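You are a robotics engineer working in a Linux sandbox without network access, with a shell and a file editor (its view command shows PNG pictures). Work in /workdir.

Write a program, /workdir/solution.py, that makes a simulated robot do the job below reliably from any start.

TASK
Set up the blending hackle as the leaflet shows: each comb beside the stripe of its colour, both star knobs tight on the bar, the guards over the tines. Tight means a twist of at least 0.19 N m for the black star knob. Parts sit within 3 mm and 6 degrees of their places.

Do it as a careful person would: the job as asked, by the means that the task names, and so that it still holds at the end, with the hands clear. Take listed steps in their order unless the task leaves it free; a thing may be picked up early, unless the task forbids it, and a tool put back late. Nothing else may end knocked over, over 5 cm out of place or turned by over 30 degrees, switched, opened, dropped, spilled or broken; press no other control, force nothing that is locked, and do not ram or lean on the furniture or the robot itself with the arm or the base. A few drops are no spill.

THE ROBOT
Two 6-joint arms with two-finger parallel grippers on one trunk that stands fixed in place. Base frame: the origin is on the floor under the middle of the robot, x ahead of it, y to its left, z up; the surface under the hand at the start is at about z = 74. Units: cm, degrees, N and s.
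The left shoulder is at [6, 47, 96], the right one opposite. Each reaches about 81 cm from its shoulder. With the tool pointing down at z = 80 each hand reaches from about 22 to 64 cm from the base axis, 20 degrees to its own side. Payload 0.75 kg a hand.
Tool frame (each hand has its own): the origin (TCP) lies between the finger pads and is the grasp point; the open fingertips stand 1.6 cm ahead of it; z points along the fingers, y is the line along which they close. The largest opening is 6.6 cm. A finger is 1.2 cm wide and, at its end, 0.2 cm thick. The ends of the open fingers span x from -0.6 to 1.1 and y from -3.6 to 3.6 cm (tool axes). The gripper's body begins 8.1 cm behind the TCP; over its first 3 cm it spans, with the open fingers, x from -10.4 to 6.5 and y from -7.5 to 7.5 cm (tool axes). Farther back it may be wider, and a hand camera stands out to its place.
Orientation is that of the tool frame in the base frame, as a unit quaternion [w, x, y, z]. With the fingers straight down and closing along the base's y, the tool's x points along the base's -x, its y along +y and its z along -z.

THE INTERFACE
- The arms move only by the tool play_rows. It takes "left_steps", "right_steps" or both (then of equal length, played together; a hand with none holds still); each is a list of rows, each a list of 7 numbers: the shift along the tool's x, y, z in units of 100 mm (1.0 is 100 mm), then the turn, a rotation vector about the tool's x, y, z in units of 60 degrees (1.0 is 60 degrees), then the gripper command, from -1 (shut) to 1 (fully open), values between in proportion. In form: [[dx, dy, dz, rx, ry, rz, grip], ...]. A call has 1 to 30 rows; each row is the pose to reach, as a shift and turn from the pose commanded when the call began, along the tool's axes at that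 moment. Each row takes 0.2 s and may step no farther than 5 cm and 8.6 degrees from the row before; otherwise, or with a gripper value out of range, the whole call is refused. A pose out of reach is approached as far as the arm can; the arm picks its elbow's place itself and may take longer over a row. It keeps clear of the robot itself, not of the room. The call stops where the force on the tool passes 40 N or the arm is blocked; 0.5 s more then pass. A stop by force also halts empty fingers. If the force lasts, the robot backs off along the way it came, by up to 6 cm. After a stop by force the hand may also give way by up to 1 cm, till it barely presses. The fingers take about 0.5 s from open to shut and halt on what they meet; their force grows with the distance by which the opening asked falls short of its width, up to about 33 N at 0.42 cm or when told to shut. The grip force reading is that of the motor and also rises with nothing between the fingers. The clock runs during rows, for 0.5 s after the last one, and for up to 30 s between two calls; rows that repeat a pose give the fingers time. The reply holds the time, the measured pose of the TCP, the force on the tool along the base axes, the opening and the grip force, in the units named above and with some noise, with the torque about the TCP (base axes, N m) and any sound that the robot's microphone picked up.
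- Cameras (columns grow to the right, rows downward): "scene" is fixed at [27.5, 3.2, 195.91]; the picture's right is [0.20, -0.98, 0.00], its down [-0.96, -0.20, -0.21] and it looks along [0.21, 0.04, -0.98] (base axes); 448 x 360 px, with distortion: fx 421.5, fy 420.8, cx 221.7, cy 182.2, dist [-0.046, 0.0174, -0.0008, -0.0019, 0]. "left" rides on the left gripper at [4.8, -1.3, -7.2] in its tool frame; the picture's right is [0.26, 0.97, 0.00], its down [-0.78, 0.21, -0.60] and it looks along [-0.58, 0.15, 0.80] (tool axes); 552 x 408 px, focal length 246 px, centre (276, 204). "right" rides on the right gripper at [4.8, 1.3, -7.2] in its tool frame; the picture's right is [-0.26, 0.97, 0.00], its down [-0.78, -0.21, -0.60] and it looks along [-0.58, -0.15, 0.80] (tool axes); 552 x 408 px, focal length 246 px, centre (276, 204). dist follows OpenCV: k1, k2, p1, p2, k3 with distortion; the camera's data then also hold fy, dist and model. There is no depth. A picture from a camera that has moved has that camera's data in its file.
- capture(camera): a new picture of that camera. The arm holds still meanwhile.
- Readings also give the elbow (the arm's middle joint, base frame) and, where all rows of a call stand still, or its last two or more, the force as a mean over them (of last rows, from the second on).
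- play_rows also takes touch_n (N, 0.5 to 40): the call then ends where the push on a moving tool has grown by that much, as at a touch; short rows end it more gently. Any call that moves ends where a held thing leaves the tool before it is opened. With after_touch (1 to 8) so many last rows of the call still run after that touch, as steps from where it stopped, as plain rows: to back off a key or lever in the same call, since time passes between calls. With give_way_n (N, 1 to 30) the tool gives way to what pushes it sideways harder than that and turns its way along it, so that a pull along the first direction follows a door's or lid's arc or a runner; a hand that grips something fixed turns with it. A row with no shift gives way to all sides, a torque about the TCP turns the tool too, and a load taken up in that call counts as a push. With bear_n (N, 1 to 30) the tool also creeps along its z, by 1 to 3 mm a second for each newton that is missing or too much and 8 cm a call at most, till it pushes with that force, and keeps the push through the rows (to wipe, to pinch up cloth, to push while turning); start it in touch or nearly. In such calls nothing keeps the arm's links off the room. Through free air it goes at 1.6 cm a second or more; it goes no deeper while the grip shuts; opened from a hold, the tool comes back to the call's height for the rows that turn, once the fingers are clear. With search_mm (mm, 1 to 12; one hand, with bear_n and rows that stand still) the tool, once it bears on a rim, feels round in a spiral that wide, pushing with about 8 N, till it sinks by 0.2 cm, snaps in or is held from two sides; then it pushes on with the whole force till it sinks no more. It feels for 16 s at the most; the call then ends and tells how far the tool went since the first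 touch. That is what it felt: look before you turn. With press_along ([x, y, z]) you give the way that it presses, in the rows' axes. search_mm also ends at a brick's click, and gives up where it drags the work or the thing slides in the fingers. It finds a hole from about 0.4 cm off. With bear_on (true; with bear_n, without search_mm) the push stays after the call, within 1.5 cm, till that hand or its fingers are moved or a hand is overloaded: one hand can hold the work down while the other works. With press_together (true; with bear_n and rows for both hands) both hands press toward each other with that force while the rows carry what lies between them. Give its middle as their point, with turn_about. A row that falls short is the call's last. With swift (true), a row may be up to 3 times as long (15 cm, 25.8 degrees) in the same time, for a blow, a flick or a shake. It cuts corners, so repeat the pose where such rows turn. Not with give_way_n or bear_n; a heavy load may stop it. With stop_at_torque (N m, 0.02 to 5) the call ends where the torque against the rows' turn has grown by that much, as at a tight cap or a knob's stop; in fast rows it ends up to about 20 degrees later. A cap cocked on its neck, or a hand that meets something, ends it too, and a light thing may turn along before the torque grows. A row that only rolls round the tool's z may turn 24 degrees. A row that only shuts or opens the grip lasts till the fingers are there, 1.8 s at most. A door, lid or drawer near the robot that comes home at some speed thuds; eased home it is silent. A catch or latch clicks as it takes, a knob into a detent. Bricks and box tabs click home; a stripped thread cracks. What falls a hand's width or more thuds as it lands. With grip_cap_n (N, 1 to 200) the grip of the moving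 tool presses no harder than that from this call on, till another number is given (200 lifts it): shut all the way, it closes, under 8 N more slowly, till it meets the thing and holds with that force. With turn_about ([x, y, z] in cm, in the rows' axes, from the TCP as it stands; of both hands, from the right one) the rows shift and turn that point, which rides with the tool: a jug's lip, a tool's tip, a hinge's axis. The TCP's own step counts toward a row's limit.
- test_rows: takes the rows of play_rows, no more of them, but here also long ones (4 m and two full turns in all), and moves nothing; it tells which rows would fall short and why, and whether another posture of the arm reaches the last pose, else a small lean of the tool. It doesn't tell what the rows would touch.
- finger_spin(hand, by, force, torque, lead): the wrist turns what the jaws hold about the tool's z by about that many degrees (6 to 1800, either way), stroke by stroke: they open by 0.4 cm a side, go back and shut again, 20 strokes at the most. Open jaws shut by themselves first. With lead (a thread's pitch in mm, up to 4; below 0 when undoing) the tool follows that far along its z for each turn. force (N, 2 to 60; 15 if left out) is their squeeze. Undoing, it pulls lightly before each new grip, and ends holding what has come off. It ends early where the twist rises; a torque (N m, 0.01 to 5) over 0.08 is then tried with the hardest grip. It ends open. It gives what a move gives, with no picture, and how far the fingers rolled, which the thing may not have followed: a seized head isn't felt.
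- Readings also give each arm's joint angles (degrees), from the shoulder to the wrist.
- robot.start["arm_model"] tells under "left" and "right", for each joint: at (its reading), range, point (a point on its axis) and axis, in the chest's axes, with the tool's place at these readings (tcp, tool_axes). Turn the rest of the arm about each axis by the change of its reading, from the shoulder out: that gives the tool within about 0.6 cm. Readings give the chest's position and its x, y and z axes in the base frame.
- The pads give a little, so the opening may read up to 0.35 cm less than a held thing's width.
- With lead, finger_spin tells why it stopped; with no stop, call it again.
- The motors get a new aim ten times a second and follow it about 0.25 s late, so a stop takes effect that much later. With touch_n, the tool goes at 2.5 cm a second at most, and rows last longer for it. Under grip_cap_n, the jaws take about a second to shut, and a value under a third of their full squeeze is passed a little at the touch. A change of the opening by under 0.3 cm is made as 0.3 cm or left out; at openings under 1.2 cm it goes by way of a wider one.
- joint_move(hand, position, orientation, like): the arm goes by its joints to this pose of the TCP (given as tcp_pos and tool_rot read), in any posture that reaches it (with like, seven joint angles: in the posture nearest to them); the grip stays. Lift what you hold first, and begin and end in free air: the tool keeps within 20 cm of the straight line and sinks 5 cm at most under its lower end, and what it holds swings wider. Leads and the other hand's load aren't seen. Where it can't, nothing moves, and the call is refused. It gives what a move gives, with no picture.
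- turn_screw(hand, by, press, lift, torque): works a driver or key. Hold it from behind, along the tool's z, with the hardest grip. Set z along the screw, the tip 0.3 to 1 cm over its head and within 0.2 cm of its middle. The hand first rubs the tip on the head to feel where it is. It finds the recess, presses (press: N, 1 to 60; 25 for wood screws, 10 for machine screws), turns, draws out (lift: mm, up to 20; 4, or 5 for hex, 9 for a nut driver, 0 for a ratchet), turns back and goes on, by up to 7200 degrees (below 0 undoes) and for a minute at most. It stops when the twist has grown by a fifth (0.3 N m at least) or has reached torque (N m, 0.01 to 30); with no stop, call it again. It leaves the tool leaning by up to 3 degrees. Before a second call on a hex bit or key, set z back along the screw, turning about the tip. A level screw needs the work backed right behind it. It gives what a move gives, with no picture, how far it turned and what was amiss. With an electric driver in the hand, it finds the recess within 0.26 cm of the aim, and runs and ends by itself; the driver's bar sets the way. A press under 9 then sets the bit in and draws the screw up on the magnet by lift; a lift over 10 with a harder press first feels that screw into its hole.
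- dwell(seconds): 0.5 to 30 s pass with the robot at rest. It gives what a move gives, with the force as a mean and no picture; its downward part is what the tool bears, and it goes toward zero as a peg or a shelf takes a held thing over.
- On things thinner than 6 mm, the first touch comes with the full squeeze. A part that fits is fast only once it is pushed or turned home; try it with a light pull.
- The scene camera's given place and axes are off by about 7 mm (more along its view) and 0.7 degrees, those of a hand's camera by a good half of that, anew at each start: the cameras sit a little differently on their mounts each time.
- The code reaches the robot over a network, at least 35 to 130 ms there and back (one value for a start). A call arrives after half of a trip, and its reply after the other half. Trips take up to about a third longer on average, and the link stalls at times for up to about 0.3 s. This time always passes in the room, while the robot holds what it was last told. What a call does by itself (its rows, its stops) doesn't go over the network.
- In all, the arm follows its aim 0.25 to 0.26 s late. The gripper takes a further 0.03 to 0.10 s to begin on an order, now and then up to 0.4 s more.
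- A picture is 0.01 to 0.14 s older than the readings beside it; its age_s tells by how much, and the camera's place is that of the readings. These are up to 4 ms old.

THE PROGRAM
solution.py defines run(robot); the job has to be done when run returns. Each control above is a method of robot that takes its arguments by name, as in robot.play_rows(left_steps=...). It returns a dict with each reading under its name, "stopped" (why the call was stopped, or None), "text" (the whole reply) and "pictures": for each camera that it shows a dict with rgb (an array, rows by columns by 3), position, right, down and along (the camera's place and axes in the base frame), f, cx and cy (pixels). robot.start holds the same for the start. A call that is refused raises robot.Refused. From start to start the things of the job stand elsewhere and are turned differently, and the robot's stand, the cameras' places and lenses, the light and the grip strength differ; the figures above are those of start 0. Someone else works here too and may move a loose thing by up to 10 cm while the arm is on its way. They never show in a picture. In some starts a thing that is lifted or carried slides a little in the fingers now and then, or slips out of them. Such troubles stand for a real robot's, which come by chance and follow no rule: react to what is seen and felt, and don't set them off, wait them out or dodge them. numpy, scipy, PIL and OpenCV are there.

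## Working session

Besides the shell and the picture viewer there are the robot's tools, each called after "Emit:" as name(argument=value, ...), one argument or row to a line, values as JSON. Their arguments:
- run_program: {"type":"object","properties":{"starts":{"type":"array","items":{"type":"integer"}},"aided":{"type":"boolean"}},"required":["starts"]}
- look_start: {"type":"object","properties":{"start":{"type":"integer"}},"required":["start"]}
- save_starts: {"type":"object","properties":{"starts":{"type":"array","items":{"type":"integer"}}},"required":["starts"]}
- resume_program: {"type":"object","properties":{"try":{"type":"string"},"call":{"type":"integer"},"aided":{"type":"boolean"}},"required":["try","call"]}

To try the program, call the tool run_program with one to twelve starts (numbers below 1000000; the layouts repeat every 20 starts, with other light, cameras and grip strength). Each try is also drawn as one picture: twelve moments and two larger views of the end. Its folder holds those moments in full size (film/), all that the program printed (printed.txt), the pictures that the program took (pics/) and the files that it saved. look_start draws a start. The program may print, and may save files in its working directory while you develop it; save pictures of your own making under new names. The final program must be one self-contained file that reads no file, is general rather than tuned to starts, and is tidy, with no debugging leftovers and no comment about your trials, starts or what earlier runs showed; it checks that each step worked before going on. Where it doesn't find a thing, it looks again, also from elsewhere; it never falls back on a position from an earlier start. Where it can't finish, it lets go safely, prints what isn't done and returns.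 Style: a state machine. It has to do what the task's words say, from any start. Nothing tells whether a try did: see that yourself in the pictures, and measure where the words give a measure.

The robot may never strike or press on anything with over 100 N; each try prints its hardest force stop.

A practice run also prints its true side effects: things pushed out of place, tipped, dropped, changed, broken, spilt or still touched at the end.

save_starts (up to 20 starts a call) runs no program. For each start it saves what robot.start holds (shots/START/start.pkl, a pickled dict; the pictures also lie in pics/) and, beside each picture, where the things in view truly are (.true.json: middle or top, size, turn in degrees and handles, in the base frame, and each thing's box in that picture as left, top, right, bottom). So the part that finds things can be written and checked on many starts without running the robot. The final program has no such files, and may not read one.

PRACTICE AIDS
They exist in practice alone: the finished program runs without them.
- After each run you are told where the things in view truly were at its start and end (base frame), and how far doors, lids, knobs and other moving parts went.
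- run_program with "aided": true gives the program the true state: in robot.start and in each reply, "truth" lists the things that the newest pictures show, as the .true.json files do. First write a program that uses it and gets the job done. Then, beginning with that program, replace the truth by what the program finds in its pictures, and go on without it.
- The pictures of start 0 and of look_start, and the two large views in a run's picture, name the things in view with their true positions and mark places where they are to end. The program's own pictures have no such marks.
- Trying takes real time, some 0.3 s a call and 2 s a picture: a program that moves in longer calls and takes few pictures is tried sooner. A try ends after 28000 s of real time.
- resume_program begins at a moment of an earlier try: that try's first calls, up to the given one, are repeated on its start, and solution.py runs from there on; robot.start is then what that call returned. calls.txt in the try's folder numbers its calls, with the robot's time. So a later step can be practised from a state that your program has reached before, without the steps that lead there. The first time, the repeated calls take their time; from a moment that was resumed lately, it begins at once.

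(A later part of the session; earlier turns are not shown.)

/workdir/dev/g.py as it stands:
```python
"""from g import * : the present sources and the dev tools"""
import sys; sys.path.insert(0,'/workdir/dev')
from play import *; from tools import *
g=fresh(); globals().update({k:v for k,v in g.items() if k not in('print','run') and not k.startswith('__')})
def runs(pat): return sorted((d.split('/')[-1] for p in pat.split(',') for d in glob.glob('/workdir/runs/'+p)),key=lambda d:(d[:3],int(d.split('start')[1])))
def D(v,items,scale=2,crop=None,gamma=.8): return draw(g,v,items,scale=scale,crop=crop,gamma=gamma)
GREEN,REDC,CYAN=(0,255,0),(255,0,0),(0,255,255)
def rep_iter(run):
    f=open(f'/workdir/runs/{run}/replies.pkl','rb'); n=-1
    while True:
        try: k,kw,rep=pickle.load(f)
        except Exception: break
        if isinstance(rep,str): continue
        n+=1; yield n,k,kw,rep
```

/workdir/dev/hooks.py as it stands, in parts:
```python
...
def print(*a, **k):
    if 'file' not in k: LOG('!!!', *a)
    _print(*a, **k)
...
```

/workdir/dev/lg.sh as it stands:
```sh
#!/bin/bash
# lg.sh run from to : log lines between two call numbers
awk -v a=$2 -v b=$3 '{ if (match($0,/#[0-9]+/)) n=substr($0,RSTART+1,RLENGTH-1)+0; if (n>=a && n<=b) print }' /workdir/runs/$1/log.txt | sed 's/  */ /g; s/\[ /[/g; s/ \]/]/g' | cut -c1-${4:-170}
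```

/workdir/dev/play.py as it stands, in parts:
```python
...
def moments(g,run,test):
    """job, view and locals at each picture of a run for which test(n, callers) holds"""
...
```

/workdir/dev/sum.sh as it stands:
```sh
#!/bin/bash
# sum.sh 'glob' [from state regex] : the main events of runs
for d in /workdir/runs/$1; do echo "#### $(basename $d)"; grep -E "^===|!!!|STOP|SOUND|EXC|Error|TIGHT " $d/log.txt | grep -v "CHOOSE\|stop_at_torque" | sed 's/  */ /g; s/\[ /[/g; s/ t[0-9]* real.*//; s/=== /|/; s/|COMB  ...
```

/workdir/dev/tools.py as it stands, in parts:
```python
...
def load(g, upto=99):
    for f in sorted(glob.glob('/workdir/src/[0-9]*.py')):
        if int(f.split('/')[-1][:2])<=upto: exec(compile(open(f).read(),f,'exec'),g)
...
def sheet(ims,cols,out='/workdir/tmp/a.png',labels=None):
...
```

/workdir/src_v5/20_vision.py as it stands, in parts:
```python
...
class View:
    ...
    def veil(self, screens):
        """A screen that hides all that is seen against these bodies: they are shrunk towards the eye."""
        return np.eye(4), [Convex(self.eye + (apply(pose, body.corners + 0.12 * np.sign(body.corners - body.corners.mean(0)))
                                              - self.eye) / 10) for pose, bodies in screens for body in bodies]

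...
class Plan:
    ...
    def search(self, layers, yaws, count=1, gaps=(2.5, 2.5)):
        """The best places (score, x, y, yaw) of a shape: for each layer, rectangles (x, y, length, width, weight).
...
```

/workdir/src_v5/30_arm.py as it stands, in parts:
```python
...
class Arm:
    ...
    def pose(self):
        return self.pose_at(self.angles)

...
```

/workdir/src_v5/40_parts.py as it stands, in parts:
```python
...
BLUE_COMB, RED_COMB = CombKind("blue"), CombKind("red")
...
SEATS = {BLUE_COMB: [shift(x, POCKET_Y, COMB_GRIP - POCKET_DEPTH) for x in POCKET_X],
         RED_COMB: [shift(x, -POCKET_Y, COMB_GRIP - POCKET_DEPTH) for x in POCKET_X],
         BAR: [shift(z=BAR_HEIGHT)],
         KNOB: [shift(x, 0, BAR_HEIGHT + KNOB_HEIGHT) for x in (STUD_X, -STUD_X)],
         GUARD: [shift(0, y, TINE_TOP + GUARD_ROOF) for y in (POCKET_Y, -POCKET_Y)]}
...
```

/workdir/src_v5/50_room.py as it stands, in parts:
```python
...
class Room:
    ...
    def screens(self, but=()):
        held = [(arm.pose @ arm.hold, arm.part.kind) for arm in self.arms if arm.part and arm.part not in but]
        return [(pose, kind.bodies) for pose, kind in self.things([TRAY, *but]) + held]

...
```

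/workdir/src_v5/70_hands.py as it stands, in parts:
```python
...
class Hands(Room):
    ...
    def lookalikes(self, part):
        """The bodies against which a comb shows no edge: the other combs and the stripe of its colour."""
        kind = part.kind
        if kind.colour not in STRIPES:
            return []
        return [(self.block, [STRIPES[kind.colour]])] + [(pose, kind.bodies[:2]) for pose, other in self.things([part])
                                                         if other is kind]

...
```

```bash
cd /workdir; cat tmp/sl.py; grep -n "GUARD_GRIP\|BAR_GRIP\|^LEAN\|BAR_LEAN\|^SAFE\|^STROKE\|^RELAY" src/60_tow.py src/10_geometry.py | head; cat src/60_tow.py; ls runs | tail -40 | tr '\n' ' '
```

```text
import sys; sys.path.insert(0,'/workdir/dev')
from g import *
import zlib
for run in runs(sys.argv[1]):
    last={}; out=[]
    for n,hand,chain,loc,z in index(run):
        st=pickle.loads(zlib.decompress(z))
        for a in st['arms']:
            if a['part'] is None: last.pop(a['name'],None); continue
            if a['name'] in last and last[a['name']][0]==a['part']:
                d=difference(last[a['name']][1],a['taken'])
                if np.abs(d).max()>1e-6: out.append('#%d%s %s %s'%(n,a['name'][0],st['parts'][a['part'][1]]['kind'][1],np.round(d,1)))
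            last[a['name']]=(a['part'],a['taken'])
    print(run,*out,sep='\n   ')
src/60_tow.py:5:SAFE = 87.8  # a hand and what it holds clear everything above this height
src/60_tow.py:6:LEAN, BAR_LEAN = 12.0, 22.0  # of the fingers; leaning away from the tines keeps them off these
src/60_tow.py:7:STROKE = 38.0  # a knob is turned from this far before the block's axis to this far past it
src/60_tow.py:8:BAR_GRIP, GUARD_GRIP = 10.6, 5.5  # how far from their middles these are held
src/60_tow.py:9:RELAY = 10.8  # how far behind the block's middle the hands pass things to each other
src/60_tow.py:36:                  self.overreach(left, relay + BAR_GRIP * axis, SAFE, -axis, BAR_LEAN),
src/60_tow.py:37:                  self.overreach(right, relay - BAR_GRIP * axis, SAFE, axis, BAR_LEAN)]
src/60_tow.py:41:                       self.overreach(right, row - GUARD_GRIP * axis, SAFE + 1.5, axis),


# ------------------------------------------------------------------ planning the block's way

SAFE = 87.8  # a hand and what it holds clear everything above this height
LEAN, BAR_LEAN = 12.0, 22.0  # of the fingers; leaning away from the tines keeps them off these
STROKE = 38.0  # a knob is turned from this far before the block's axis to this far past it
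BAR_GRIP, GUARD_GRIP = 10.6, 5.5  # how far from their middles these are held
RELAY = 10.8  # how far behind the block's middle the hands pass things to each other


class Tow:
    """Plans the pulls on the block's studs that bring it to where both arms can work on it.

    Level points and directions are complex numbers here."""

    STEP, SWING = 2.0, 25.0  # cm of a step; how far from the pulled stud the block pivots
    OUTLINE = np.r_[np.add.outer(np.linspace(-14.7, 14.7, 25), [5j, -5j]).ravel(),
                    np.add.outer(np.linspace(-5j, 5j, 9), [14.7, -14.7]).ravel()]

    def __init__(self, room, but=()):
        self.room, self.gap = room, room.open_ground([BLOCK, *but])

    @staticmethod
    def overreach(arm, tips, z, heading, lean=LEAN):
        back, up = (HAND + TIPS[2, 3]) * np.array([np.sin(np.radians(lean)), np.cos(np.radians(lean))])
        return np.hypot(np.abs(tips - back * heading - complex(*arm.shoulder[:2])), z + up - arm.shoulder[2]) - 58.5

    def fault(self, centre, axis):
        """By how many cm the block misses a good place for the work."""
        left, right = self.room.arms
        axis = np.where(axis.imag < 0, -axis, axis)
        outline, relay = centre[:, None] + axis[:, None] * self.OUTLINE, centre - 1j * RELAY * axis
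        faults = [self.room.front + 1.2 - outline.real.min(1), 1.2 - self.gap(outline).min(1),
                  self.overreach(right, relay, TABLE, axis, 28),
                  self.overreach(left, relay + BAR_GRIP * axis, SAFE, -axis, BAR_LEAN),
                  self.overreach(right, relay - BAR_GRIP * axis, SAFE, axis, BAR_LEAN)]
        for side in (1, -1):
            row, stroke = centre + side * 1j * POCKET_Y * axis, np.exp(side * 1j * np.radians(STROKE))
            faults += [self.overreach(left, row + POCKET_X[0] * axis, BLOCK_TOP + 7, -axis, 30),
                       self.overreach(right, row - GUARD_GRIP * axis, SAFE + 1.5, axis),
                       self.overreach(left, centre + STUD_X * axis, BLOCK_TOP + 4, -axis * stroke),
                       self.overreach(right, centre - STUD_X * axis, BLOCK_TOP + 4, axis * stroke)]
        return np.linalg.norm(np.maximum(faults, 0), axis=0)

    def plan(self):
        """The fault that the best series of pulls leaves, and its first pull: arm, stud, heading, length."""
        block, edge = self.room.block, self.room.front
        centre, axis = np.array([complex(*block[:2, 3])]), np.array([complex(*block[:2, 0])])
        outline = centre + axis * self.OUTLINE
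        least_gap = min(self.gap(outline).min() - 0.25, 0.3)
        front, rear = min(outline.real.min(), edge) - 0.3, max(outline.real.max() + 0.3, edge + WORK_DEPTH)
        pulls = np.array(list(itertools.product((1, -1), (1, -1), range(0, 360, 15))))
        cost, first = np.zeros(1), np.zeros((1, 4))
        fault = self.fault(centre, axis)[0]
        best = 3 * fault, fault, None
        for depth in range(5 if fault > 0.9 else 0):
            spare = min(depth, 1)  # later pulls keep off the limits, so that they are still possible in their turn
            node, pull = np.divmod(np.arange(len(centre) * len(pulls)), len(pulls))
            state, reached = (centre[node], axis[node], cost[node] + 1, first[node], pulls[pull]), []
            for length in self.STEP * np.arange(1, 9):
                centre, axis, cost, first, pull = state
                side, end, heading = pull.T
                way, stud = np.exp(1j * np.radians(heading)), centre + end * STUD_X * axis
                radial = stud - (SHOULDER[0] + 1j * side * SHOULDER[1])
                outward = (way * radial.conj()).real / np.abs(radial)
                lean = 2.8 * np.maximum(np.abs(radial) + self.STEP * np.maximum(outward, 0) - 58.5, 0)
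                axis = axis * np.exp(1j * end * self.STEP * (way / axis).imag / self.SWING)
                centre = stud + self.STEP * way - end * STUD_X * axis
                outline = centre[:, None] + axis[:, None] * self.OUTLINE
                gap = self.gap(outline).min(1)
                cost = cost + self.STEP * (0.05 + 0.008 * lean * np.abs(outward) + 0.3 * np.maximum(outward, 0)
                                           + 0.15 * np.maximum(1.5 - gap, 0)
                                           + 0.3 * np.maximum(edge + 1 - outline.real.min(1), 0))
                first = first if depth else np.c_[pull, np.full(len(pull), length)]
                fine = ((lean + 3 * spare < 35) & ((lean + 3 * spare) * np.abs(outward) < 25) & (outward + spare / 10 < 0.75)
                        & (gap - spare / 2 > least_gap) & (outline.real.min(1) - spare / 2 > front)
                        & (outline.real.max(1) + spare / 2 < rear))
                state = [values[fine] for values in (centre, axis, cost, first, pull)]
                reached.append(state)
            centre, axis, cost, first, _ = (np.concatenate(values) for values in zip(*reached))
            if len(centre) == 0:
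                break
            fault = self.fault(centre, axis)
            winner = (cost + 3 * fault).argmin()
            if cost[winner] + 3 * fault[winner] < best[0]:
                best = cost[winner] + 3 * fault[winner], fault[winner], first[winner]
            order = np.argsort(cost + 0.6 * fault)
            cells = np.c_[centre.real / 1.2, centre.imag / 1.2, np.angle(axis ** 2, deg=True) / 9][order].round()
            keep = order[np.sort(np.unique(cells, axis=0, return_index=True)[1])[:500]]
            centre, axis, cost, first = centre[keep], axis[keep], cost[keep], first[keep]
        return best[1:]
023_start3 023_start4 023_start6 023_start7 023_start8 024_start0 024_start10 024_start11 024_start13 024_start2 024_start3 024_start4 024_start6 024_start7 025_start100 025_start102 025_start103 025_start104 025_start111 025_start112 025_start113 025_start114 025_start115 025_start116 025_start117 025_start118 026_start112 027_start112 028_start201 028_start204 028_start205 028_start206 028_start207 028_start208 028_start209 028_start215 028_start216 028_start217 028_start218 028_start219 
```

```bash
cd /workdir; cat dev/play.py dev/tools.py | head -150; cat dev/ed.py
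```

```text
"""replays a recorded run through the present dev build; gives its globals"""
import sys; sys.path.insert(0,'/workdir/dev')
import tools, glob, numpy as np, re, pickle
def fresh(log='/workdir/tmp/log.txt', pre=''):
    g={'LOGNAME':log}
    for f in sorted(glob.glob('/workdir/src/[0-9]*.py')): exec(compile(open(f).read(),f,'exec'),g)
    exec(pre,g); exec(compile(open('/workdir/dev/hooks.py').read(),'hooks','exec'),g); return g
def replay(run,upto=None,pre='',g=None):
    g=g or fresh(pre=pre)
    try: g['run'](tools.Replay(run,upto))
    except tools.EndOfReplay as e: print('end of replay',e)
    return g
def states(run):
    f=open(f'/workdir/runs/{run}/states.pkl','rb'); out=[]
    while True:
        try: out.append(pickle.load(f))
        except EOFError: return out
def survey_views(g,run,k=0):
    """a job after the k-th survey of a run, and that survey's views (screens not yet added)"""
    S=states(run); i=[n for n,s in enumerate(S) if s[1]=='SURVEY'][k]; R=tools.replies(run)
    class Rb: start=R[0][2]; Refused=Exception
    j=g['Job'](Rb); after=S[i+1] if i+1<len(S) else None
    g['_restore'](j,after[2]); V=[]; n=0
    for name,kw,rep in R[1:]:
        if isinstance(rep,str): continue
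        n+=1
        if n>after[0]: break
        if 'left_tcp_pos' in rep:
            for a in j.arms: a.read(rep)
        if n>S[i][0]:
            for c,p in rep.get('pictures',{}).items():
                a=getattr(j,c); v=g['_view'](a,p); v.n=n; V.append(v)
    j.loose=[]; return j,V

import functools, zlib
@functools.lru_cache(1)
def _replies(run): return [r for r in tools.replies(run) if not isinstance(r[2],str)]
def index(run):
    f=open(f'/workdir/runs/{run}/views.pkl','rb'); out=[]
    while True:
        try: out.append(pickle.load(f))
        except EOFError: return out
def moments(g,run,test):
    """job, view and locals at each picture of a run for which test(n, callers) holds"""
    R=_replies(run); first=index(run)[0][0]; off=0 if first<5 else states(run)[0][0]
    for n,hand,chain,loc,z in index(run):
        if not test(n,chain): continue
        class Rb: start=R[0][2]; Refused=Exception
        j=g['Job'](Rb); parts=g['_restore'](j,pickle.loads(zlib.decompress(z))); a=getattr(j,hand)
        v=g['_view'](a,R[n-off][2]['pictures'][hand]); v.n=n; v.chain=chain
        yield j,v,{**loc,'part':parts.get(loc.get('part'))}
def job_at(g,run,n):
    """the job as it stood when the state at call n began"""
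    R=tools.replies(run)[:1] if False else None
    f=open(f'/workdir/runs/{run}/replies.pkl','rb'); st=pickle.load(f)[2]
    class Rb: start=st; Refused=Exception
    j=g['Job'](Rb); f=open(f'/workdir/runs/{run}/states.pkl','rb')
    while True:
        s=pickle.load(f)
        if s[0]>=n: break
    g['_restore'](j,s[2]); return j
import sys, glob, pickle, json
sys.path.insert(0,'/workdir/dev')
import numpy as np
np.set_printoptions(linewidth=200,suppress=True,precision=2)
def load(g, upto=99):
    for f in sorted(glob.glob('/workdir/src/[0-9]*.py')):
        if int(f.split('/')[-1][:2])<=upto: exec(compile(open(f).read(),f,'exec'),g)
def draw(g, view, items, scale=2, crop=None, rot=True, gamma=1.0):
    """items: (pose, rows or model, colour)"""
    cv2=g['cv2']
    im=cv2.resize((255*(np.clip(view.rgb,0,255)/255)**gamma).astype('u1'),None,fx=scale,fy=scale,interpolation=cv2.INTER_CUBIC)
    allp=[]
    for it in items:
        pose,model,col=it[:3]; screens=it[3] if len(it)>3 else ()
        rows=model(g['apply'](g['inverse'](pose),view.eye)) if callable(model) else np.array(model,float)
        P=g['apply'](pose,rows[:,:3])
        if callable(model): P=P[view.shows(P,screens)]
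        px=view.project(P); allp.append(px)
        for u in (px+.5)*scale-.5:
            if abs(u).max()<5000: cv2.circle(im,(int(u[0]*16),int(u[1]*16)),int(16*(1 if scale<4 else 1.5)),col,-1,cv2.LINE_AA,4)
    if crop is not None:
        if np.isscalar(crop):
            c=np.vstack(allp).mean(0) if len(np.vstack(allp)) else view.centre; crop=(c[0],c[1],crop,crop)
        w,h=int(crop[2]*scale),int(crop[3]*scale)
        im=cv2.getRectSubPix(im,(w,h),(float(round(crop[0]*scale)),float(round(crop[1]*scale))))
    return im[::-1,::-1].copy() if rot else im
def sheet(ims,cols,out='/workdir/tmp/a.png',labels=None):
    import cv2
    h=max(i.shape[0] for i in ims); w=max(i.shape[1] for i in ims)
    W=np.zeros(((len(ims)+cols-1)//cols*h,cols*w,3),'u1')
    for k,i in enumerate(ims):
        i=np.ascontiguousarray(i)
        if labels: cv2.putText(i,str(labels[k]),(3,14),0,.5,(255,255,0),1,cv2.LINE_AA)
        W[k//cols*h:k//cols*h+i.shape[0],k%cols*w:k%cols*w+i.shape[1]]=i
    cv2.imwrite(out,W[...,::-1])
def replies(run):
    f=open(f'/workdir/runs/{run}/replies.pkl','rb'); out=[]
    while True:
        try: out.append(pickle.load(f))
        except (EOFError,pickle.UnpicklingError): return out
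class EndOfReplay(Exception): pass
class Replay:
    replay=True
    class Refused(Exception): pass
    def __init__(s,run,upto=None): s.log=replies(run)[:upto and upto+1]; s.start=s.log[0][2]; s.i=0
    def __getattr__(s,k):
        def call(**kw):
            s.i+=1
            if s.i>=len(s.log) or s.log[s.i][0]!=k: raise EndOfReplay(s.i,k)
            if isinstance(s.log[s.i][2],str): raise s.Refused(s.log[s.i][2])
            return s.log[s.i][2]
        return call
def truth(s):
    T={}
    for f in glob.glob(f'/workdir/shots/{s%20}/pics/*.true.json'):
        for t in json.load(open(f))['things']: T[(t['name'],tuple(t['centre']))]=t
    return list(T.values())
def pics(g,run):
    """all views of a recorded run, with finger-calibrated but otherwise raw arms"""
    r=Replay(run); arms={h:g['Arm'](r,h) for h in('left','right')}; out=[]
    for h,a in arms.items(): a.find_fingers(r.start['pictures'][h])
    for n,(k,kw,rep) in enumerate(r.log):
        if isinstance(rep,str): continue
        if 'left_tcp_pos' in rep:
            for a in arms.values(): a.read(rep)
        for c,p in rep.get('pictures',{}).items():
            if c in arms: v=arms[c].view(p); v.n=n; v.width=arms[c].width; out.append(v)
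    return arms,out
def oldpics(g,run):
    """views from a run's pics folder (open fingers assumed)"""
    import cv2
    class R: pass
    r=R(); r.start=pickle.load(open('/workdir/shots/0/start.pkl','rb')); arms={h:g['Arm'](r,h) for h in('left','right')}; out=[]
    for f in sorted(glob.glob(f'/workdir/runs/{run}/pics/*.png')):
        n,h=f.split('/')[-1][:-4].split('_')
        if h not in arms: continue
        p=json.load(open(f[:-3]+'json')); p['rgb']=cv2.imread(f)[...,::-1]; a=arms[h]
        if n=='000': a.find_fingers(p)
        a.angles=g['backward'](a.shoulder,g['frame'](np.array([p['right'],p['down'],p['along']]).T,p['position'])@g['inverse'](g['CAMERAS'][h]))
        v=a.view(p); v.n=int(n); out.append(v)
    return arms,out
def shades(v,rot=True):
    S=lambda n:(v.shade(n)[...,None]+1)/2
    im=S('red')*[255,0,0]+S('blue')*[0,80,255]+S('wood')*[230,170,40]+S('table')*[0,150,0]+S('grey')*[150,150,150]
    im=np.clip(im*(1-S('black'))*(.4+.6*S('free')),0,255).astype('u1'); return im[::-1,::-1].copy() if rot else im
def refine(g,model,P,obs,sigma,reach=2,its=4,prior=None,screens=(),spacing=None):
    """model(P)->model(eye); obs: list of [views,pose]; refines P and the poses"""
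    G=type('G',(),g); P=np.array(P,float); n=len(P); P0=P.copy(); prior=np.ones(n)*.3 if prior is None else np.array(prior); pri=[o[1] for o in obs]
    ap,mv,inv=g['apply'],g['moved'],g['inverse']
def sub(path, a, b, count=1):
    path='/workdir/'+path; s = open(path).read(); assert a in s, (path, a); open(path, 'w').write(s.replace(a, b, count))
def between(path, a, b, new):
    path='/workdir/'+path; s = open(path).read(); i = s.index(a); j = s.index(b, i) if b else len(s); open(path, 'w').write(s[:i] + new + s[j:])
```

```bash
cd /workdir; timeout 300 python tmp/sl.py '028*,025*' 2>&1 | sed 's/  */ /g; s/\[ /[/g' | tr '\n' ';' | sed 's/;0/\n0/g' | cut -c1-700; python - <<'E'
import json,glob
for s in (1,4,15):
    T={}
    for f in glob.glob(f'/workdir/shots/{s}/pics/*.true.json'):
        for t in json.load(open(f))['things']: T[(t['name'],tuple(t['centre']))]=t
    for t in T.values():
        if 'guard' in t['name'] or 'bar' in t['name'] or 'knob' in t['name'] or 'tray' in t['name']: print(s,{k:v for k,v in t.items() if k in('name','centre','size','turn','yaw')})
E
```

```text
025_start100
025_start102; #914r guard [-0.3 -0. -0.4 -0.1 2.6 -0.3]
025_start103
025_start104; #172l blue comb [-0.7 -0.1 1.9 -2.3 -1.7 -0.6]
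025_start111
025_start112
025_start113; #291r bar [1.2 -0. -0.3 0.1 2.5 -0.4]
025_start114; #73l blue comb [0.8 -0.1 0.1 -0.2 8.8 -0.3]; #75l blue comb [-0.5 0. -1.1 0.4 -6.6 0.2]
025_start115; #117l blue comb [-0.8 -0. 0.4 0.5 -8.7 1.4]; #155l blue comb [0.1 0. 0.2 0.4 -0.1 -1.5]; #212l blue comb [0. 0. 0.1 0.4 0.1 -1.5]; #252l red comb [0. -0. -0.7 0.5 -1.4 -0.1]; #560r knob [-0. -0. 0. 5.6 1.9 0.7]; #795r guard [-0.1 0. -0.4 0.9 -5.4 -0.7]
025_start116; #41l knob [0. -0.1 -0.2 1.3 -0.7 0.8]; #152l blue comb [0.3 0.1 2.5 2.3 4.5 -0.4]
025_start117; #192l blue comb [0.9 0.1 2.3 1.9 2. -0.8]; #194l blue comb [-0.2 -0. -1.7 -0.5 1.4 -0. ]; #198l blue comb [-0.4 -0.1 -0.1 -1.3 1.9 0.9]; #200l blue comb [0.2 0. 0.1 0.3 4.8 0.8]; #285l red comb [0.3 0.1 1.8 1.5 -1.4 -0.2]
025_start118; #307l blue comb [0.7 0.1 1.9 1.5 1.6 -0. ]; #309l blue comb [-0.1 -0.1 -1.6 -1.5 1.7 -0.4]; #313l blue comb [-0. -0. 0.3 -0.2 8.5 -0.5]; #315l blue comb [-0.1 -0. -0.3 0.3 -10.4 0.3]; #391l red comb [0.5 0.1 1.7 1.1 0.8 0.4]; #395l red comb [-0.2 -0.1 -1.5 -0.7 0.3 -0.4]; #399l red comb [-0.2 -0.1 -0. -0.6 10.7 -0.2]
028_start201; #26r knob [0.1 0. -0.2 -0. 0.1 1.5]
028_start204; #146l blue comb [0. 0. -0.4 0.2 -0.3 -0.1]; #325l bar [0.1 -0.1 -0.2 -0.1 -1. 0.2]; #328l bar [0. -0. -0.2 0.7 -1.3 0.3]
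028_start205; #129l blue comb [0.4 -0. -0. -0.1 4.4 -0.1]; #135l blue comb [-0.4 0. 0.1 0.5 -4.6 -0.5]
028_start206; #135l blue comb [-0. 0. 0.3 -0.6 1. -0.4]; #179l red comb [-0.1 -0. -0.1 -0. -5.3 0.3]; #181l red comb [-0. -0. -0.4 0.2 0.3 -0. ]; #245l red comb [0. 0. -0.5 -0.1 0.4 0.2]; #510r knob [0.1 -0. -0.1 0.4 -0.2 -0.7]; #512r knob [-0. 0. 0. 0. -0.8 -0.3]; #522r knob [-0. 0. 0. -0.1 1.1 0.2]
028_start207; #625r knob [0.1 0.1 -0.5 -8.6 6.7 14.7]; #843r guard [-0.2 0.1 0.7 1.1 -1. -0.1]; #862l guard [0.2 0.2 0.8 2.1 -0.9 0. ]; #925l guard [0.1 0.2 0.6 1.8 0.7 -0.5]
028_start208; #191l blue comb [0.1 -0.1 0.3 0.8 -0.3 -0.2]; #207l blue comb [-0.5 0.1 0.2 -0.5 -4.1 -1.1]; #921r guard [0.8 -0. 0.5 -0.4 0.4 -0.1]
028_start209; #270r bar [-0.1 0.2 0.6 1.9 -2.4 1.2]
028_start215; #171l blue comb [-0. -0.1 -0.9 -0.5 -0.5 0.9]; #263l red comb [0. -0. -0.4 -0.3 0.1 0.3]; #287l red comb [0. -0.1 0.1 -0.8 -17.1 -0.7]; #289l red comb [-0.1 -0. -0.1 0.5 -6.2 -0.1]; #329l red comb [-0. 0. -0.3 0.3 0.1 -0.4]; #345l red comb [-0.1 -0. -0.1 -0.1 6. -0.1]; #362r bar [0.6 -0.1 -0.2 -0.1 0.1 0.2]; #490l bar [0.1 -0. -0.6 0.8 -4.4 0.1]; #493l bar [0. -0. -0.2 0.3 -1. 0.3]; #498r bar [-0.2 -0. 0.2 -1.1 0.3 -0.2]; #561l bar [0.1 -0. 0. 0.6 -0.9 0.1]; #606r bar [-0.2 -0. 0. -0.6 0.8 -0.3]; #715r bar [0. 0. -0.1 0.4 1. 0. ]
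028_start216
028_start217; #174l blue comb [-0.3 -0.1 -0.7 -1.3 1.7 0.1]; #178l blue comb [-0.1 -0. -0.4 -0.4 0.5 0.1]; #388l knob [-0. -0. -0.1 -0.7 0.2 0.6]
028_start218; #160l blue comb [0.1 -0. 0.1 0.3 -0.1 0.2]; #975r guard [-0.1 0.1 0.6 0.4 -0.6 0.1]; #1005r guard [0. 0.1 0.3 1. -0.2 0. ]; #1042r guard [0.1 -0.1 0.5 0.1 1. -0.1]
028_start219; #96l blue comb [0.1 -0. 0.2 0.5 -0.4 0.5]; #198l red comb [-0. 0. 0. 0. -0.1 0.7]; #310l knob [0. 0. 0. 0.4 1.3 0.7]; #798l guard [-0.5 -0.1 0.2 0. -2.5 0.1];
1 {'name': 'clamp bar', 'centre': [43.7, -24.5, 75.9], 'size': [27.2, 2.3, 1.2], 'yaw': -7.0}
1 {'name': 'tine guard', 'centre': [43.0, -30.5, 76.6], 'size': [19.2, 1.6, 2.6], 'yaw': -7.0}
1 {'name': 'tine guard', 'centre': [42.4, -36.0, 76.6], 'size': [19.2, 1.6, 2.6], 'yaw': -7.0}
1 {'name': 'black star knob', 'centre': [33.6, -38.9, 75.5], 'size': [2.6, 2.6, 1.8], 'yaw': 44.0}
1 {'name': 'black star knob', 'centre': [38.3, -41.3, 75.5], 'size': [2.6, 2.6, 1.8], 'yaw': 30.0}
1 {'name': 'hackle comb tray', 'centre': [43.2, 33.7, 74.6], 'size': [26.0, 34.0, 1.3], 'yaw': -86.0}
1 {'name': 'hackle bar tray', 'centre': [42.7, -33.0, 74.6], 'size': [26.0, 34.0, 1.3], 'yaw': -97.0}
4 {'name': 'clamp bar', 'centre': [52.6, -23.1, 75.9], 'size': [27.2, 2.3, 1.2], 'yaw': 11.0}
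4 {'name': 'tine guard', 'centre': [49.2, -31.1, 76.6], 'size': [19.2, 1.6, 2.6], 'yaw': -6.0}
4 {'name': 'tine guard', 'centre': [43.5, -35.9, 76.5], 'size': [19.2, 1.6, 2.6], 'yaw': 178.0}
4 {'name': 'black star knob', 'centre': [34.4, -47.6, 75.3], 'size': [2.6, 2.6, 1.8], 'yaw': -178.0}
4 {'name': 'black star knob', 'centre': [45.5, -42.7, 75.5], 'size': [2.6, 2.6, 1.8], 'yaw': -156.0}
4 {'name': 'hackle comb tray', 'centre': [46.7, 32.0, 74.6], 'size': [26.0, 34.0, 1.3], 'yaw': -93.0}
4 {'name': 'hackle bar tray', 'centre': [48.9, -33.6, 74.6], 'size': [26.0, 34.0, 1.3], 'yaw': -96.0}
15 {'name': 'clamp bar', 'centre': [39.9, -28.6, 75.9], 'size': [27.2, 2.3, 1.2], 'yaw': 15.0}
15 {'name': 'tine guard', 'centre': [45.4, -35.7, 76.6], 'size': [19.2, 1.6, 2.6], 'yaw': 1.0}
15 {'name': 'tine guard', 'centre': [50.9, -40.5, 76.5], 'size': [19.2, 1.6, 2.6], 'yaw': -8.0}
15 {'name': 'black star knob', 'centre': [31.6, -47.3, 75.5], 'size': [2.6, 2.6, 1.8], 'yaw': 153.0}
15 {'name': 'black star knob', 'centre': [47.1, -47.9, 75.5], 'size': [2.6, 2.6, 1.8], 'yaw': -91.0}
15 {'name': 'hackle comb tray', 'centre': [43.3, 30.1, 74.6], 'size': [26.0, 34.0, 1.3], 'yaw': -99.0}
15 {'name': 'hackle bar tray', 'centre': [45.5, -38.2, 74.6], 'size': [26.0, 34.0, 1.3], 'yaw': -89.0}
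```

```bash
cd /workdir; dev/sum.sh 028_start217 60 | cut -c1-1500; dev/lg.sh 028_start217 160 225 150 | grep -v "rows\|grip\|see_tray" | head -90
```

```text
#### 028_start217
|STAGE #16 |STAGE #30 t44 t60 t78 t98 c98 c123 c141 c159 !!! comb: the blue comb does not sit in its place |RECOVER #186 |SURVEY #186 c210 c230 c250 c268 c286 |BAR #308 |BAR #321 #329 STOP play_rows {} clock: 533.5 !!! bar: the left arm was stopped: stopped in row 7 (left hand): the force on the tool passed its limit at 40  |RECOVER #329 |SURVEY #329 |BAR #350 #355 STOP play_rows {} clock: 579.7 !!! bar: the left arm was stopped: stopped in row 7 (left hand): the force on the tool passed its limit at 41  |RECOVER #355 |SURVEY #355 |KNOB #376 |TIGHTEN #395  tighten #561l share 0.88 n 94 TIGHT height 0.08 |KNOB #567 |TIGHTEN #595  tighten #767r share 0.79 n 85 TIGHT height 0.11 |GUARD #773 |GUARD #808 |GUARD #840 |INSPECT #876 |FINISH #892 !!! Not done: 1 x blue comb not fitted, 1 x bar not fitted, a guard hangs askew 
 sight #161l share 0.90 n 52 blue comb [66.53 23.05 80.46] yaw 122 tilt 1 off [-0.16 -0.02 -0.5 0.9 0.48 -1.31]
 see_held #166l share 0.86 n 73 blue comb moved [-0.04 -0.08 0.25 0.1 0.18 -0.37]
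 see_held #168l share 0.88 n 38 blue comb moved [-0.04 -0.07 0.05 -0.7 0.77 0.3]
 see_block #168l share 0.99 n 330 [39.04 -3.88 77.6] yaw 92 tilt 0 surprise 0 resid [0.02 0.01 -0.02 0.37 0.26 -0.02]
 aim #168l MISS [0.23 0.49 11.21]
 see_held #170l share 0.59 n 36 blue comb moved [-0.05 0. 0.02 -0.01 0.8 0.06]
 see_block #170l share 0.95 n 296 [39.04 -3.88 77.6] yaw 92 tilt 0 surprise 0 resid [-0. -0. 0. 0.38 0.31 -0.03]
 aim #170l MISS [-0.04 -0.04 2.44]
 see_held #172l share 1.00 n 24 blue comb moved [0. 0. 0. 0. 0. 0.]
 see_block #172l share 0.91 n 286 [39.05 -3.87 77.6] yaw 92 tilt 0 surprise 0 resid [0.01 -0.01 0.02 0.38 0.4 0.01]
 aim #172l MISS [0.25 -0.38 0.83]
 see_held #174l share 0.89 n 25 blue comb moved [-0.01 -0.01 0.01 -0.12 0.22 0.05]
 see_block #174l share 0.95 n 273 [39.05 -3.87 77.6] yaw 92 tilt 0 surprise 0 resid [-0. 0.01 0.05 0.5 0.39 -0.06]
 aim #174l MISS [-0.33 0.14 0.98]
 see_held #176l share 1.00 n 25 blue comb moved [0. 0. 0. 0. 0. 0.]
 see_block #176l share 0.92 n 262 [39.04 -3.87 77.6] yaw 92 tilt 0 surprise 0 resid [0. 0.01 0. 0.5 0.35 -0.08]
 aim #176l MISS [-0.09 -0.01 0.86]
 see_held #178l share 1.00 n 24 blue comb moved [0. 0. 0. 0. 0. 0.]
 see_block #178l share 0.86 n 259 [39.04 -3.87 77.6] yaw 92 tilt 0 surprise 0 resid [0.01 0.01 0.01 0.29 0.34 0.]
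 aim #178l MISS [0. -0.02 0.85]
 lower LOWER blue comb attempt 0 [0.26 -0.17 0.24]
 see_block #184l share 0.96 n 477 [39.04 -3.88 77.6] yaw 92 tilt 0 surprise 1 resid [-0.05 -0.02 -0.01 -0.08 0.24 0.04]
 see_block #186l share 0.99 n 438 [39.04 -3.9 77.6] yaw 92 tilt 0 surprise 0 resid [-0.05 0. -0.05 -0.08 0.21 0.05]
 seated #186l share 0.55 n 30 CONFIRM blue comb False denials 2 views 2 [0. -0.02 0. -0.09 -0. -0.18]
!!! comb: the blue comb does not sit in its place
=== RECOVER #186 t309 real 434
=== SURVEY #186 t309 real 434
 see_block #192l share 0.97 n 145 [38.98 -3.82 77.6] yaw 92 tilt 0 surprise 1 resid [0.15 0. 0.01 -0.17 -0.01 -0.04]
 see_block #193r share 0.98 n 120 [38.99 -3.8 77.6] yaw 92 tilt 0 surprise 0 resid [0.27 -0.01 -0.16 -0.07 -0.37 0.02]
 see_block #195l share 0.99 n 172 [38.98 -3.8 77.6] yaw 92 tilt 0 surprise 0 resid [-0.08 0.01 -0.09 0.34 0.15 -0.07]
 see_block #196r share 0.98 n 158 [38.98 -3.79 77.6] yaw 92 tilt 0 surprise 1 resid [0.12 0.04 -0.18 0.02 -0.55 0.05]
 see_block #198l share 0.98 n 306 [38.99 -3.82 77.6] yaw 92 tilt 0 surprise 1 resid [-0.06 0. -0.11 0.54 0.18 -0.03]
 see_block #201r share 0.99 n 385 [39.01 -3.83 77.6] yaw 92 tilt 0 surprise 1 resid [-0.02 0. 0.04 0.71 -0.9 0.1]
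 see_block #205r share 0.97 n 494 [39.01 -3.83 77.6] yaw 92 tilt 0 surprise 0 resid [-0.01 -0.02 -0.01 -0.2 -0.27 0.04]
 seated #205r share 1.00 n 64 CONFIRM blue comb True denials 0 views 1 [0.01 0. -0. 0.05 -0.03 -0.15]
 seated #205r share 0.86 n 25 CONFIRM blue comb True denials 0 views 1 [-0.01 -0.03 -0.01 -0.08 0.05 -0.1]
 seated #205r share 0.84 n 21 CONFIRM blue comb True denials 0 views 1 [-0. -0.03 -0. -0.08 0.01 -0.05]
 see_block #208l share 0.96 n 344 [39.01 -3.81 77.6] yaw 92 tilt 0 surprise 1 resid [0.03 0. -0.03 -0.38 0.39 -0.05]
 see_block #210l share 0.96 n 285 [39.01 -3.82 77.6] yaw 92 tilt 0 surprise 1 resid [-0.03 0.01 -0.07 -0.38 0.41 -0.13]
 seated #210l share 0.43 n 21 CONFIRM blue comb False denials 2 views 3 [0. -0.02 0.01 -0.05 -0.01 -0.06]
 spot share 0.00 n 0 blue comb edge 32.4 
 [36.91 3.19 83.2] yaw 93 tilt 1 1.00 16
 [32.88 -66. 81.3] yaw 130 tilt 0 0.00 0
 [32.88 57.8 81.3] yaw 40 tilt 0 0.00 0
 [78.28 -66. 81.3] yaw 40 tilt 0 0.00 0
 [78.26 58.19 81.3] yaw 157 tilt 0 0.00 4
 [35.68 -66. 81.3] yaw 90 tilt 0 0.00 0
 [36.08 57.8 81.3] yaw 90 tilt 0 0.00 0
 -> 1
 spot share 0.00 n 0 red comb edge 32.4 
 [47.65 28.6 80.85] yaw 67 tilt 0 1.00 25
 [56.89 33.93 81.03] yaw 13 tilt 0 1.00 29
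 [57.41 18.67 80.87] yaw 94 tilt 0 0.96 27
 [60.09 27.41 81.01] yaw 117 tilt 1 1.00 26
 [57.36 18.69 80.99] yaw 94 tilt 0 0.96 27
 [47.63 28.7 81.09] yaw 67 tilt 0 1.00 26
 [56.87 33.93 81.07] yaw 13 tilt 0 1.00 29
 [60.03 27.45 81.16] yaw 117 tilt 1 1.00 26
 [32.88 -66. 81.3] yaw 130 tilt 0 0.00 0
 [32.88 57.8 81.3] yaw 40 tilt 0 0.00 0
 -> 4
 spot share 0.76 n 117 bar edge 32.4 
 [57.77 -35.14 76.64] yaw 178 tilt 2 0.99 124
 [57.77 -35.15 76.66] yaw 178 tilt 2 0.99 124
 [57.76 -35.15 76.67] yaw 178 tilt 2 0.99 124
 [55.98 -35.08 76.67] yaw -1 tilt 2 0.87 118
 [60.7 -35.21 76.59] yaw 178 tilt 2 0.91 98
 [52.18 -34.96 76.71] yaw -2 tilt 2 0.76 117
 -> 1
 spot share 0.54 n 36 guard edge 32.4 
 [54.71 -41.92 77.57] yaw 169 tilt 1 1.00 119
 [49.63 -46.25 77.41] yaw 156 tilt 1 0.97 127
 [49.64 -46.27 77.46] yaw 156 tilt 1 0.96 126
 [54.71 -41.95 77.62] yaw 169 tilt 1 1.00 119
 [68.76 56.95 78.] yaw 3 tilt 5 0.54 36
 [61.5 -43.33 77.78] yaw 168 tilt 2 0.65 75
 [55.86 -48.99 77.4] yaw 156 tilt 0 0.64 79
 [55.37 -57. 78.42] yaw 169 tilt 2 0.54 47
 -> 2
 spot share 0.00 n 14 knob edge 32.4 
 [54.77 -54.61 76.35] yaw 20 tilt 0 1.00 31
 [40.73 49.13 75.98] yaw 119 tilt 1 1.00 31
 [54.81 -54.64 76.29] yaw 12 tilt 0 1.00 30
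 [40.76 49.18 76.28] yaw -1 tilt 0 1.00 31
 [56.96 54.07 76.39] yaw 0 tilt 0 0.42 13
 [53.25 54.32 76.5] yaw 1 tilt 0 0.00 14
 -> 2
=== CHOOSE #210 t348 real 482
 askew 
=== COMB #210 t348 real 482
```

```bash
cd /workdir; cat > tmp/st.py <<'E'
import re,glob,collections,numpy as np
C=collections.defaultdict(list); H=collections.defaultdict(list)
for d in glob.glob('/workdir/runs/028*')+glob.glob('/workdir/runs/025*'):
    for l in open(d+'/log.txt'):
        m=re.search(r'seated #\d+\w share ([\d.]+) n (\d+) CONFIRM (.+?) (True|False) denials (\d)',l)
        if m: C[m[3],m[4]].append((float(m[1]),int(m[2]),int(m[5])))
        m=re.search(r'see_held #\d+\w share ([\d.]+) n (\d+) (.+?) moved',l)
        if m: H[m[3]].append((float(m[1]),int(m[2])))
for k,v in sorted(C.items()):
    v=np.array(v); print(k,len(v),'share',np.percentile(v[:,0],[0,2,10,50,90,100]).round(2),'n',np.percentile(v[:,1],[0,10,50,100]),'denials',(v[:,2]>0).sum())
for k,v in sorted(H.items()):
    v=np.array(v); print('held',k,len(v),'share',np.percentile(v[:,0],[0,2,10,50,90]).round(2),'n',np.percentile(v[:,1],[0,2,10,25,50,90]))
E
python tmp/st.py
```

```text
('bar', 'False') 14 share [0.06 0.07 0.1  0.18 0.47 0.52] n [ 5.   5.9 16.5 44. ] denials 14
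('bar', 'True') 36 share [0.64 0.64 0.76 0.94 0.97 1.  ] n [ 21.   30.   77.5 159. ] denials 2
('blue comb', 'False') 21 share [0.   0.   0.   0.   0.43 0.55] n [ 8. 19. 27. 51.] denials 21
('blue comb', 'True') 172 share [0.64 0.67 0.78 0.94 1.   1.  ] n [19. 28. 61. 70.] denials 1
('guard', 'False') 31 share [0. 0. 0. 0. 0. 0.] n [ 38.  76. 103. 181.] denials 31
('guard', 'True') 112 share [0.81 0.82 0.89 0.96 0.99 1.  ] n [ 37.  111.3 160.  203. ] denials 3
('knob', 'True') 36 share [0.76 0.8  0.83 0.94 1.   1.  ] n [19. 24. 44. 61.] denials 0
('red comb', 'False') 1 share [0. 0. 0. 0. 0. 0.] n [0. 0. 0. 0.] denials 1
('red comb', 'True') 161 share [0.67 0.69 0.77 0.91 0.98 1.  ] n [17. 29. 56. 70.] denials 0
held bar 489 share [0.44 0.76 0.83 0.89 0.94] n [ 26.  54.  62. 122. 157. 178.]
held blue comb 523 share [0.49 0.63 0.78 0.95 1.  ] n [19. 31. 45. 56. 65. 85.]
held guard 458 share [0.43 0.83 0.89 0.96 0.99] n [ 33.  87.  95. 101. 110. 124.]
held knob 376 share [0.   0.65 0.74 0.84 0.93] n [ 0.  57.5 64.  67.  71.  81. ]
held red comb 446 share [0.52 0.64 0.82 0.95 1.  ] n [22. 34. 46. 56. 64. 82.]
```

```bash
cd /workdir; dev/lg.sh 028_start217 210 232 170 | grep -v "see_block\|see_tray" | tail -42; grep -h "CONFIRM bar" runs/028*/log.txt runs/025*/log.txt | awk '$4<0.86 && $9=="True"' | cut -c1-70
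```

```text
 -> 2
 spot share 0.00 n 14 knob edge 32.4 
 [54.77 -54.61 76.35] yaw 20 tilt 0 1.00 31
 [40.73 49.13 75.98] yaw 119 tilt 1 1.00 31
 [54.81 -54.64 76.29] yaw 12 tilt 0 1.00 30
 [40.76 49.18 76.28] yaw -1 tilt 0 1.00 31
 [56.96 54.07 76.39] yaw 0 tilt 0 0.42 13
 [53.25 54.32 76.5] yaw 1 tilt 0 0.00 14
 -> 2
=== CHOOSE #210 t348 real 482
 askew 
=== COMB #210 t348 real 482
 #211 t360 l rows 15 tip [36.8 3.78 87.68] miss [-0.09 0.11 0.] lean 6 w 3.99 F [-3.2, 4.4, 2.6] 
 sight #212l share 0.88 n 15 blue comb [37.1 3.26 83.25] yaw 87 tilt 0 off [0.06 -0.19 0.05 0.07 -0.06 -5.68]
 #213 grip l 1.6 -> 1.61 0.0
 #214 t363 l rows 7 tip [37.22 3.12 83.46] miss [0.12 -0.14 0.21] lean 6 w 1.61 F [1.3, -1.9, 4.3] 
 #215 grip l 0.0 -> 0.1 26.2
 #216 t366 l rows 5 tip [36.93 3.23 85.99] miss [-0.13 0.15 -0.4] lean 6 w 0.1 F [-0.1, -0.5, -5.5] 
 see_held #217l share 0.52 n 32 blue comb moved [-0.08 -0.09 0.07 -0.81 1.34 0.03]
 #218 t369 l rows 8 tip [36.91 3.31 94.55] miss [-0.02 0.06 -0.02] lean 5 w 0.1 F [-5.2, 7.3, -1.9] 
 see_held #219l share 0.68 n 28 blue comb moved [-0.08 -0.09 0.05 -0.85 1.35 0.28]
 aim #219l MISS [-0.06 0.52 11.38]
 #220 t372 l rows 9 tip [37.27 2.61 85.75] miss [0.28 -0.16 0.38] lean 6 w 0.1 F [0.2, -1.4, 3.3] 
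 see_held #221l share 0.75 n 40 blue comb moved [-0.09 -0.07 0.08 -0.6 1.28 -0.36]
 aim #221l MISS [0.31 -0.18 2.58]
 #222 t375 l rows 4 tip [37.11 2.71 84.7] miss [0.13 -0.06 0.03] lean 5 w 0.1 F [1.5, -2.2, 3.1] 
 see_held #223l share 0.69 n 40 blue comb moved [-0.08 -0.08 0.07 -0.69 1.29 -0.11]
 aim #223l MISS [0.13 -0.07 1.54]
 #224 t376 l rows 2 tip [37.02 2.76 84.64] miss [0.04 -0.01 -0.02] lean 5 w 0.1 F [2.8, -3.9, -3.4] 
 see_held #225l share 0.63 n 37 blue comb moved [-0.08 -0.08 0.07 -0.68 1.24 -0.13]
 aim #225l MISS [0.06 0. 1.48]
 #226 t379 l rows 6 tip [37.16 2.89 83.39] miss [0.2 0.12 0.43] lean 5 w 0.1 F [4.3, -3.2, 11.0] push [3.15 -5.35 -6.85] twist 0.02
 lower LOWER blue comb attempt 0 [0.21 0.12 0.23]
 #227 grip l 1.6 -> 1.61 0.0
 #228 t382 l rows 5 tip [37.01 3.1 86.45] miss [-0.21 0.2 -0.45] lean 5 w 1.61 F [0.7, -0.7, -6.1] 
 #229 t384 l rows 5 tip [36.93 5.62 88.32] miss [0.02 -0.24 0.3] lean 10 w 6.58 F [10.1, -11.8, -1.2] 
 seated #230l share 0.64 n 43 CONFIRM blue comb True denials 0 views 1 [-0. -0.03 0.01 -0.09 0. 0.06]
=== CHOOSE #230 t384 real 527
 askew 
=== COMB #230 t384 real 527
 #231 t388 l rows 13 tip [48.73 31.1 85.01] miss [0.16 0.2 0.1] lean 32 w 3.99 F [2.8, 1.5, 2.7] 
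 sight #232l share 0.96 n 66 red comb [47.57 28.47 80.93] yaw 67 tilt 1 off [-0.24 -0.04 -0.17 1.39 -0.33 -0.21]
  seated #762r share 0.64 n 21 CONFIRM bar True denials 0 views 4 [-0.
  seated #1078r share 0.85 n 29 CONFIRM bar True denials 0 views 3 [ 0
  seated #376r share 0.67 n 41 CONFIRM bar True denials 1 views 2 [-0.
  seated #888l share 0.64 n 27 CONFIRM bar True denials 0 views 5 [ 0.
  seated #957l share 0.78 n 29 CONFIRM bar True denials 0 views 4 [ 0.
  seated #714l share 0.84 n 31 CONFIRM bar True denials 0 views 4 [ 0.
  seated #768l share 0.84 n 43 CONFIRM bar True denials 0 views 5 [-0.
  seated #823r share 0.75 n 44 CONFIRM bar True denials 0 views 3 [-0.
```

```bash
cd /workdir; cat > tmp/p.py <<'E'
import sys; sys.path.insert(0,'/workdir/dev')
from g import *
ims=[];lab=[]
for j,v,loc in moments(g,'028_start217',lambda n,c: n in(166,168,170,172,174,176,178,184,186,208,210,212)):
    a=v.arm
    if a.part:
        k=a.part.kind; sc=[*j.screens([a.part]), v.veil(j.lookalikes(a.part))]
        ims.append(D(v,[(a.pose@a.hold,k.model,GREEN,sc)],2,170))
    else:
        ims.append(D(v,[(j.block@SEATS[BLUE_COMB][3],BLUE_COMB.seated_model,GREEN)],2,170))
    lab.append(v.n)
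sheet(ims,4,labels=lab)
E
python tmp/p.py
```

```text
(no output)
```

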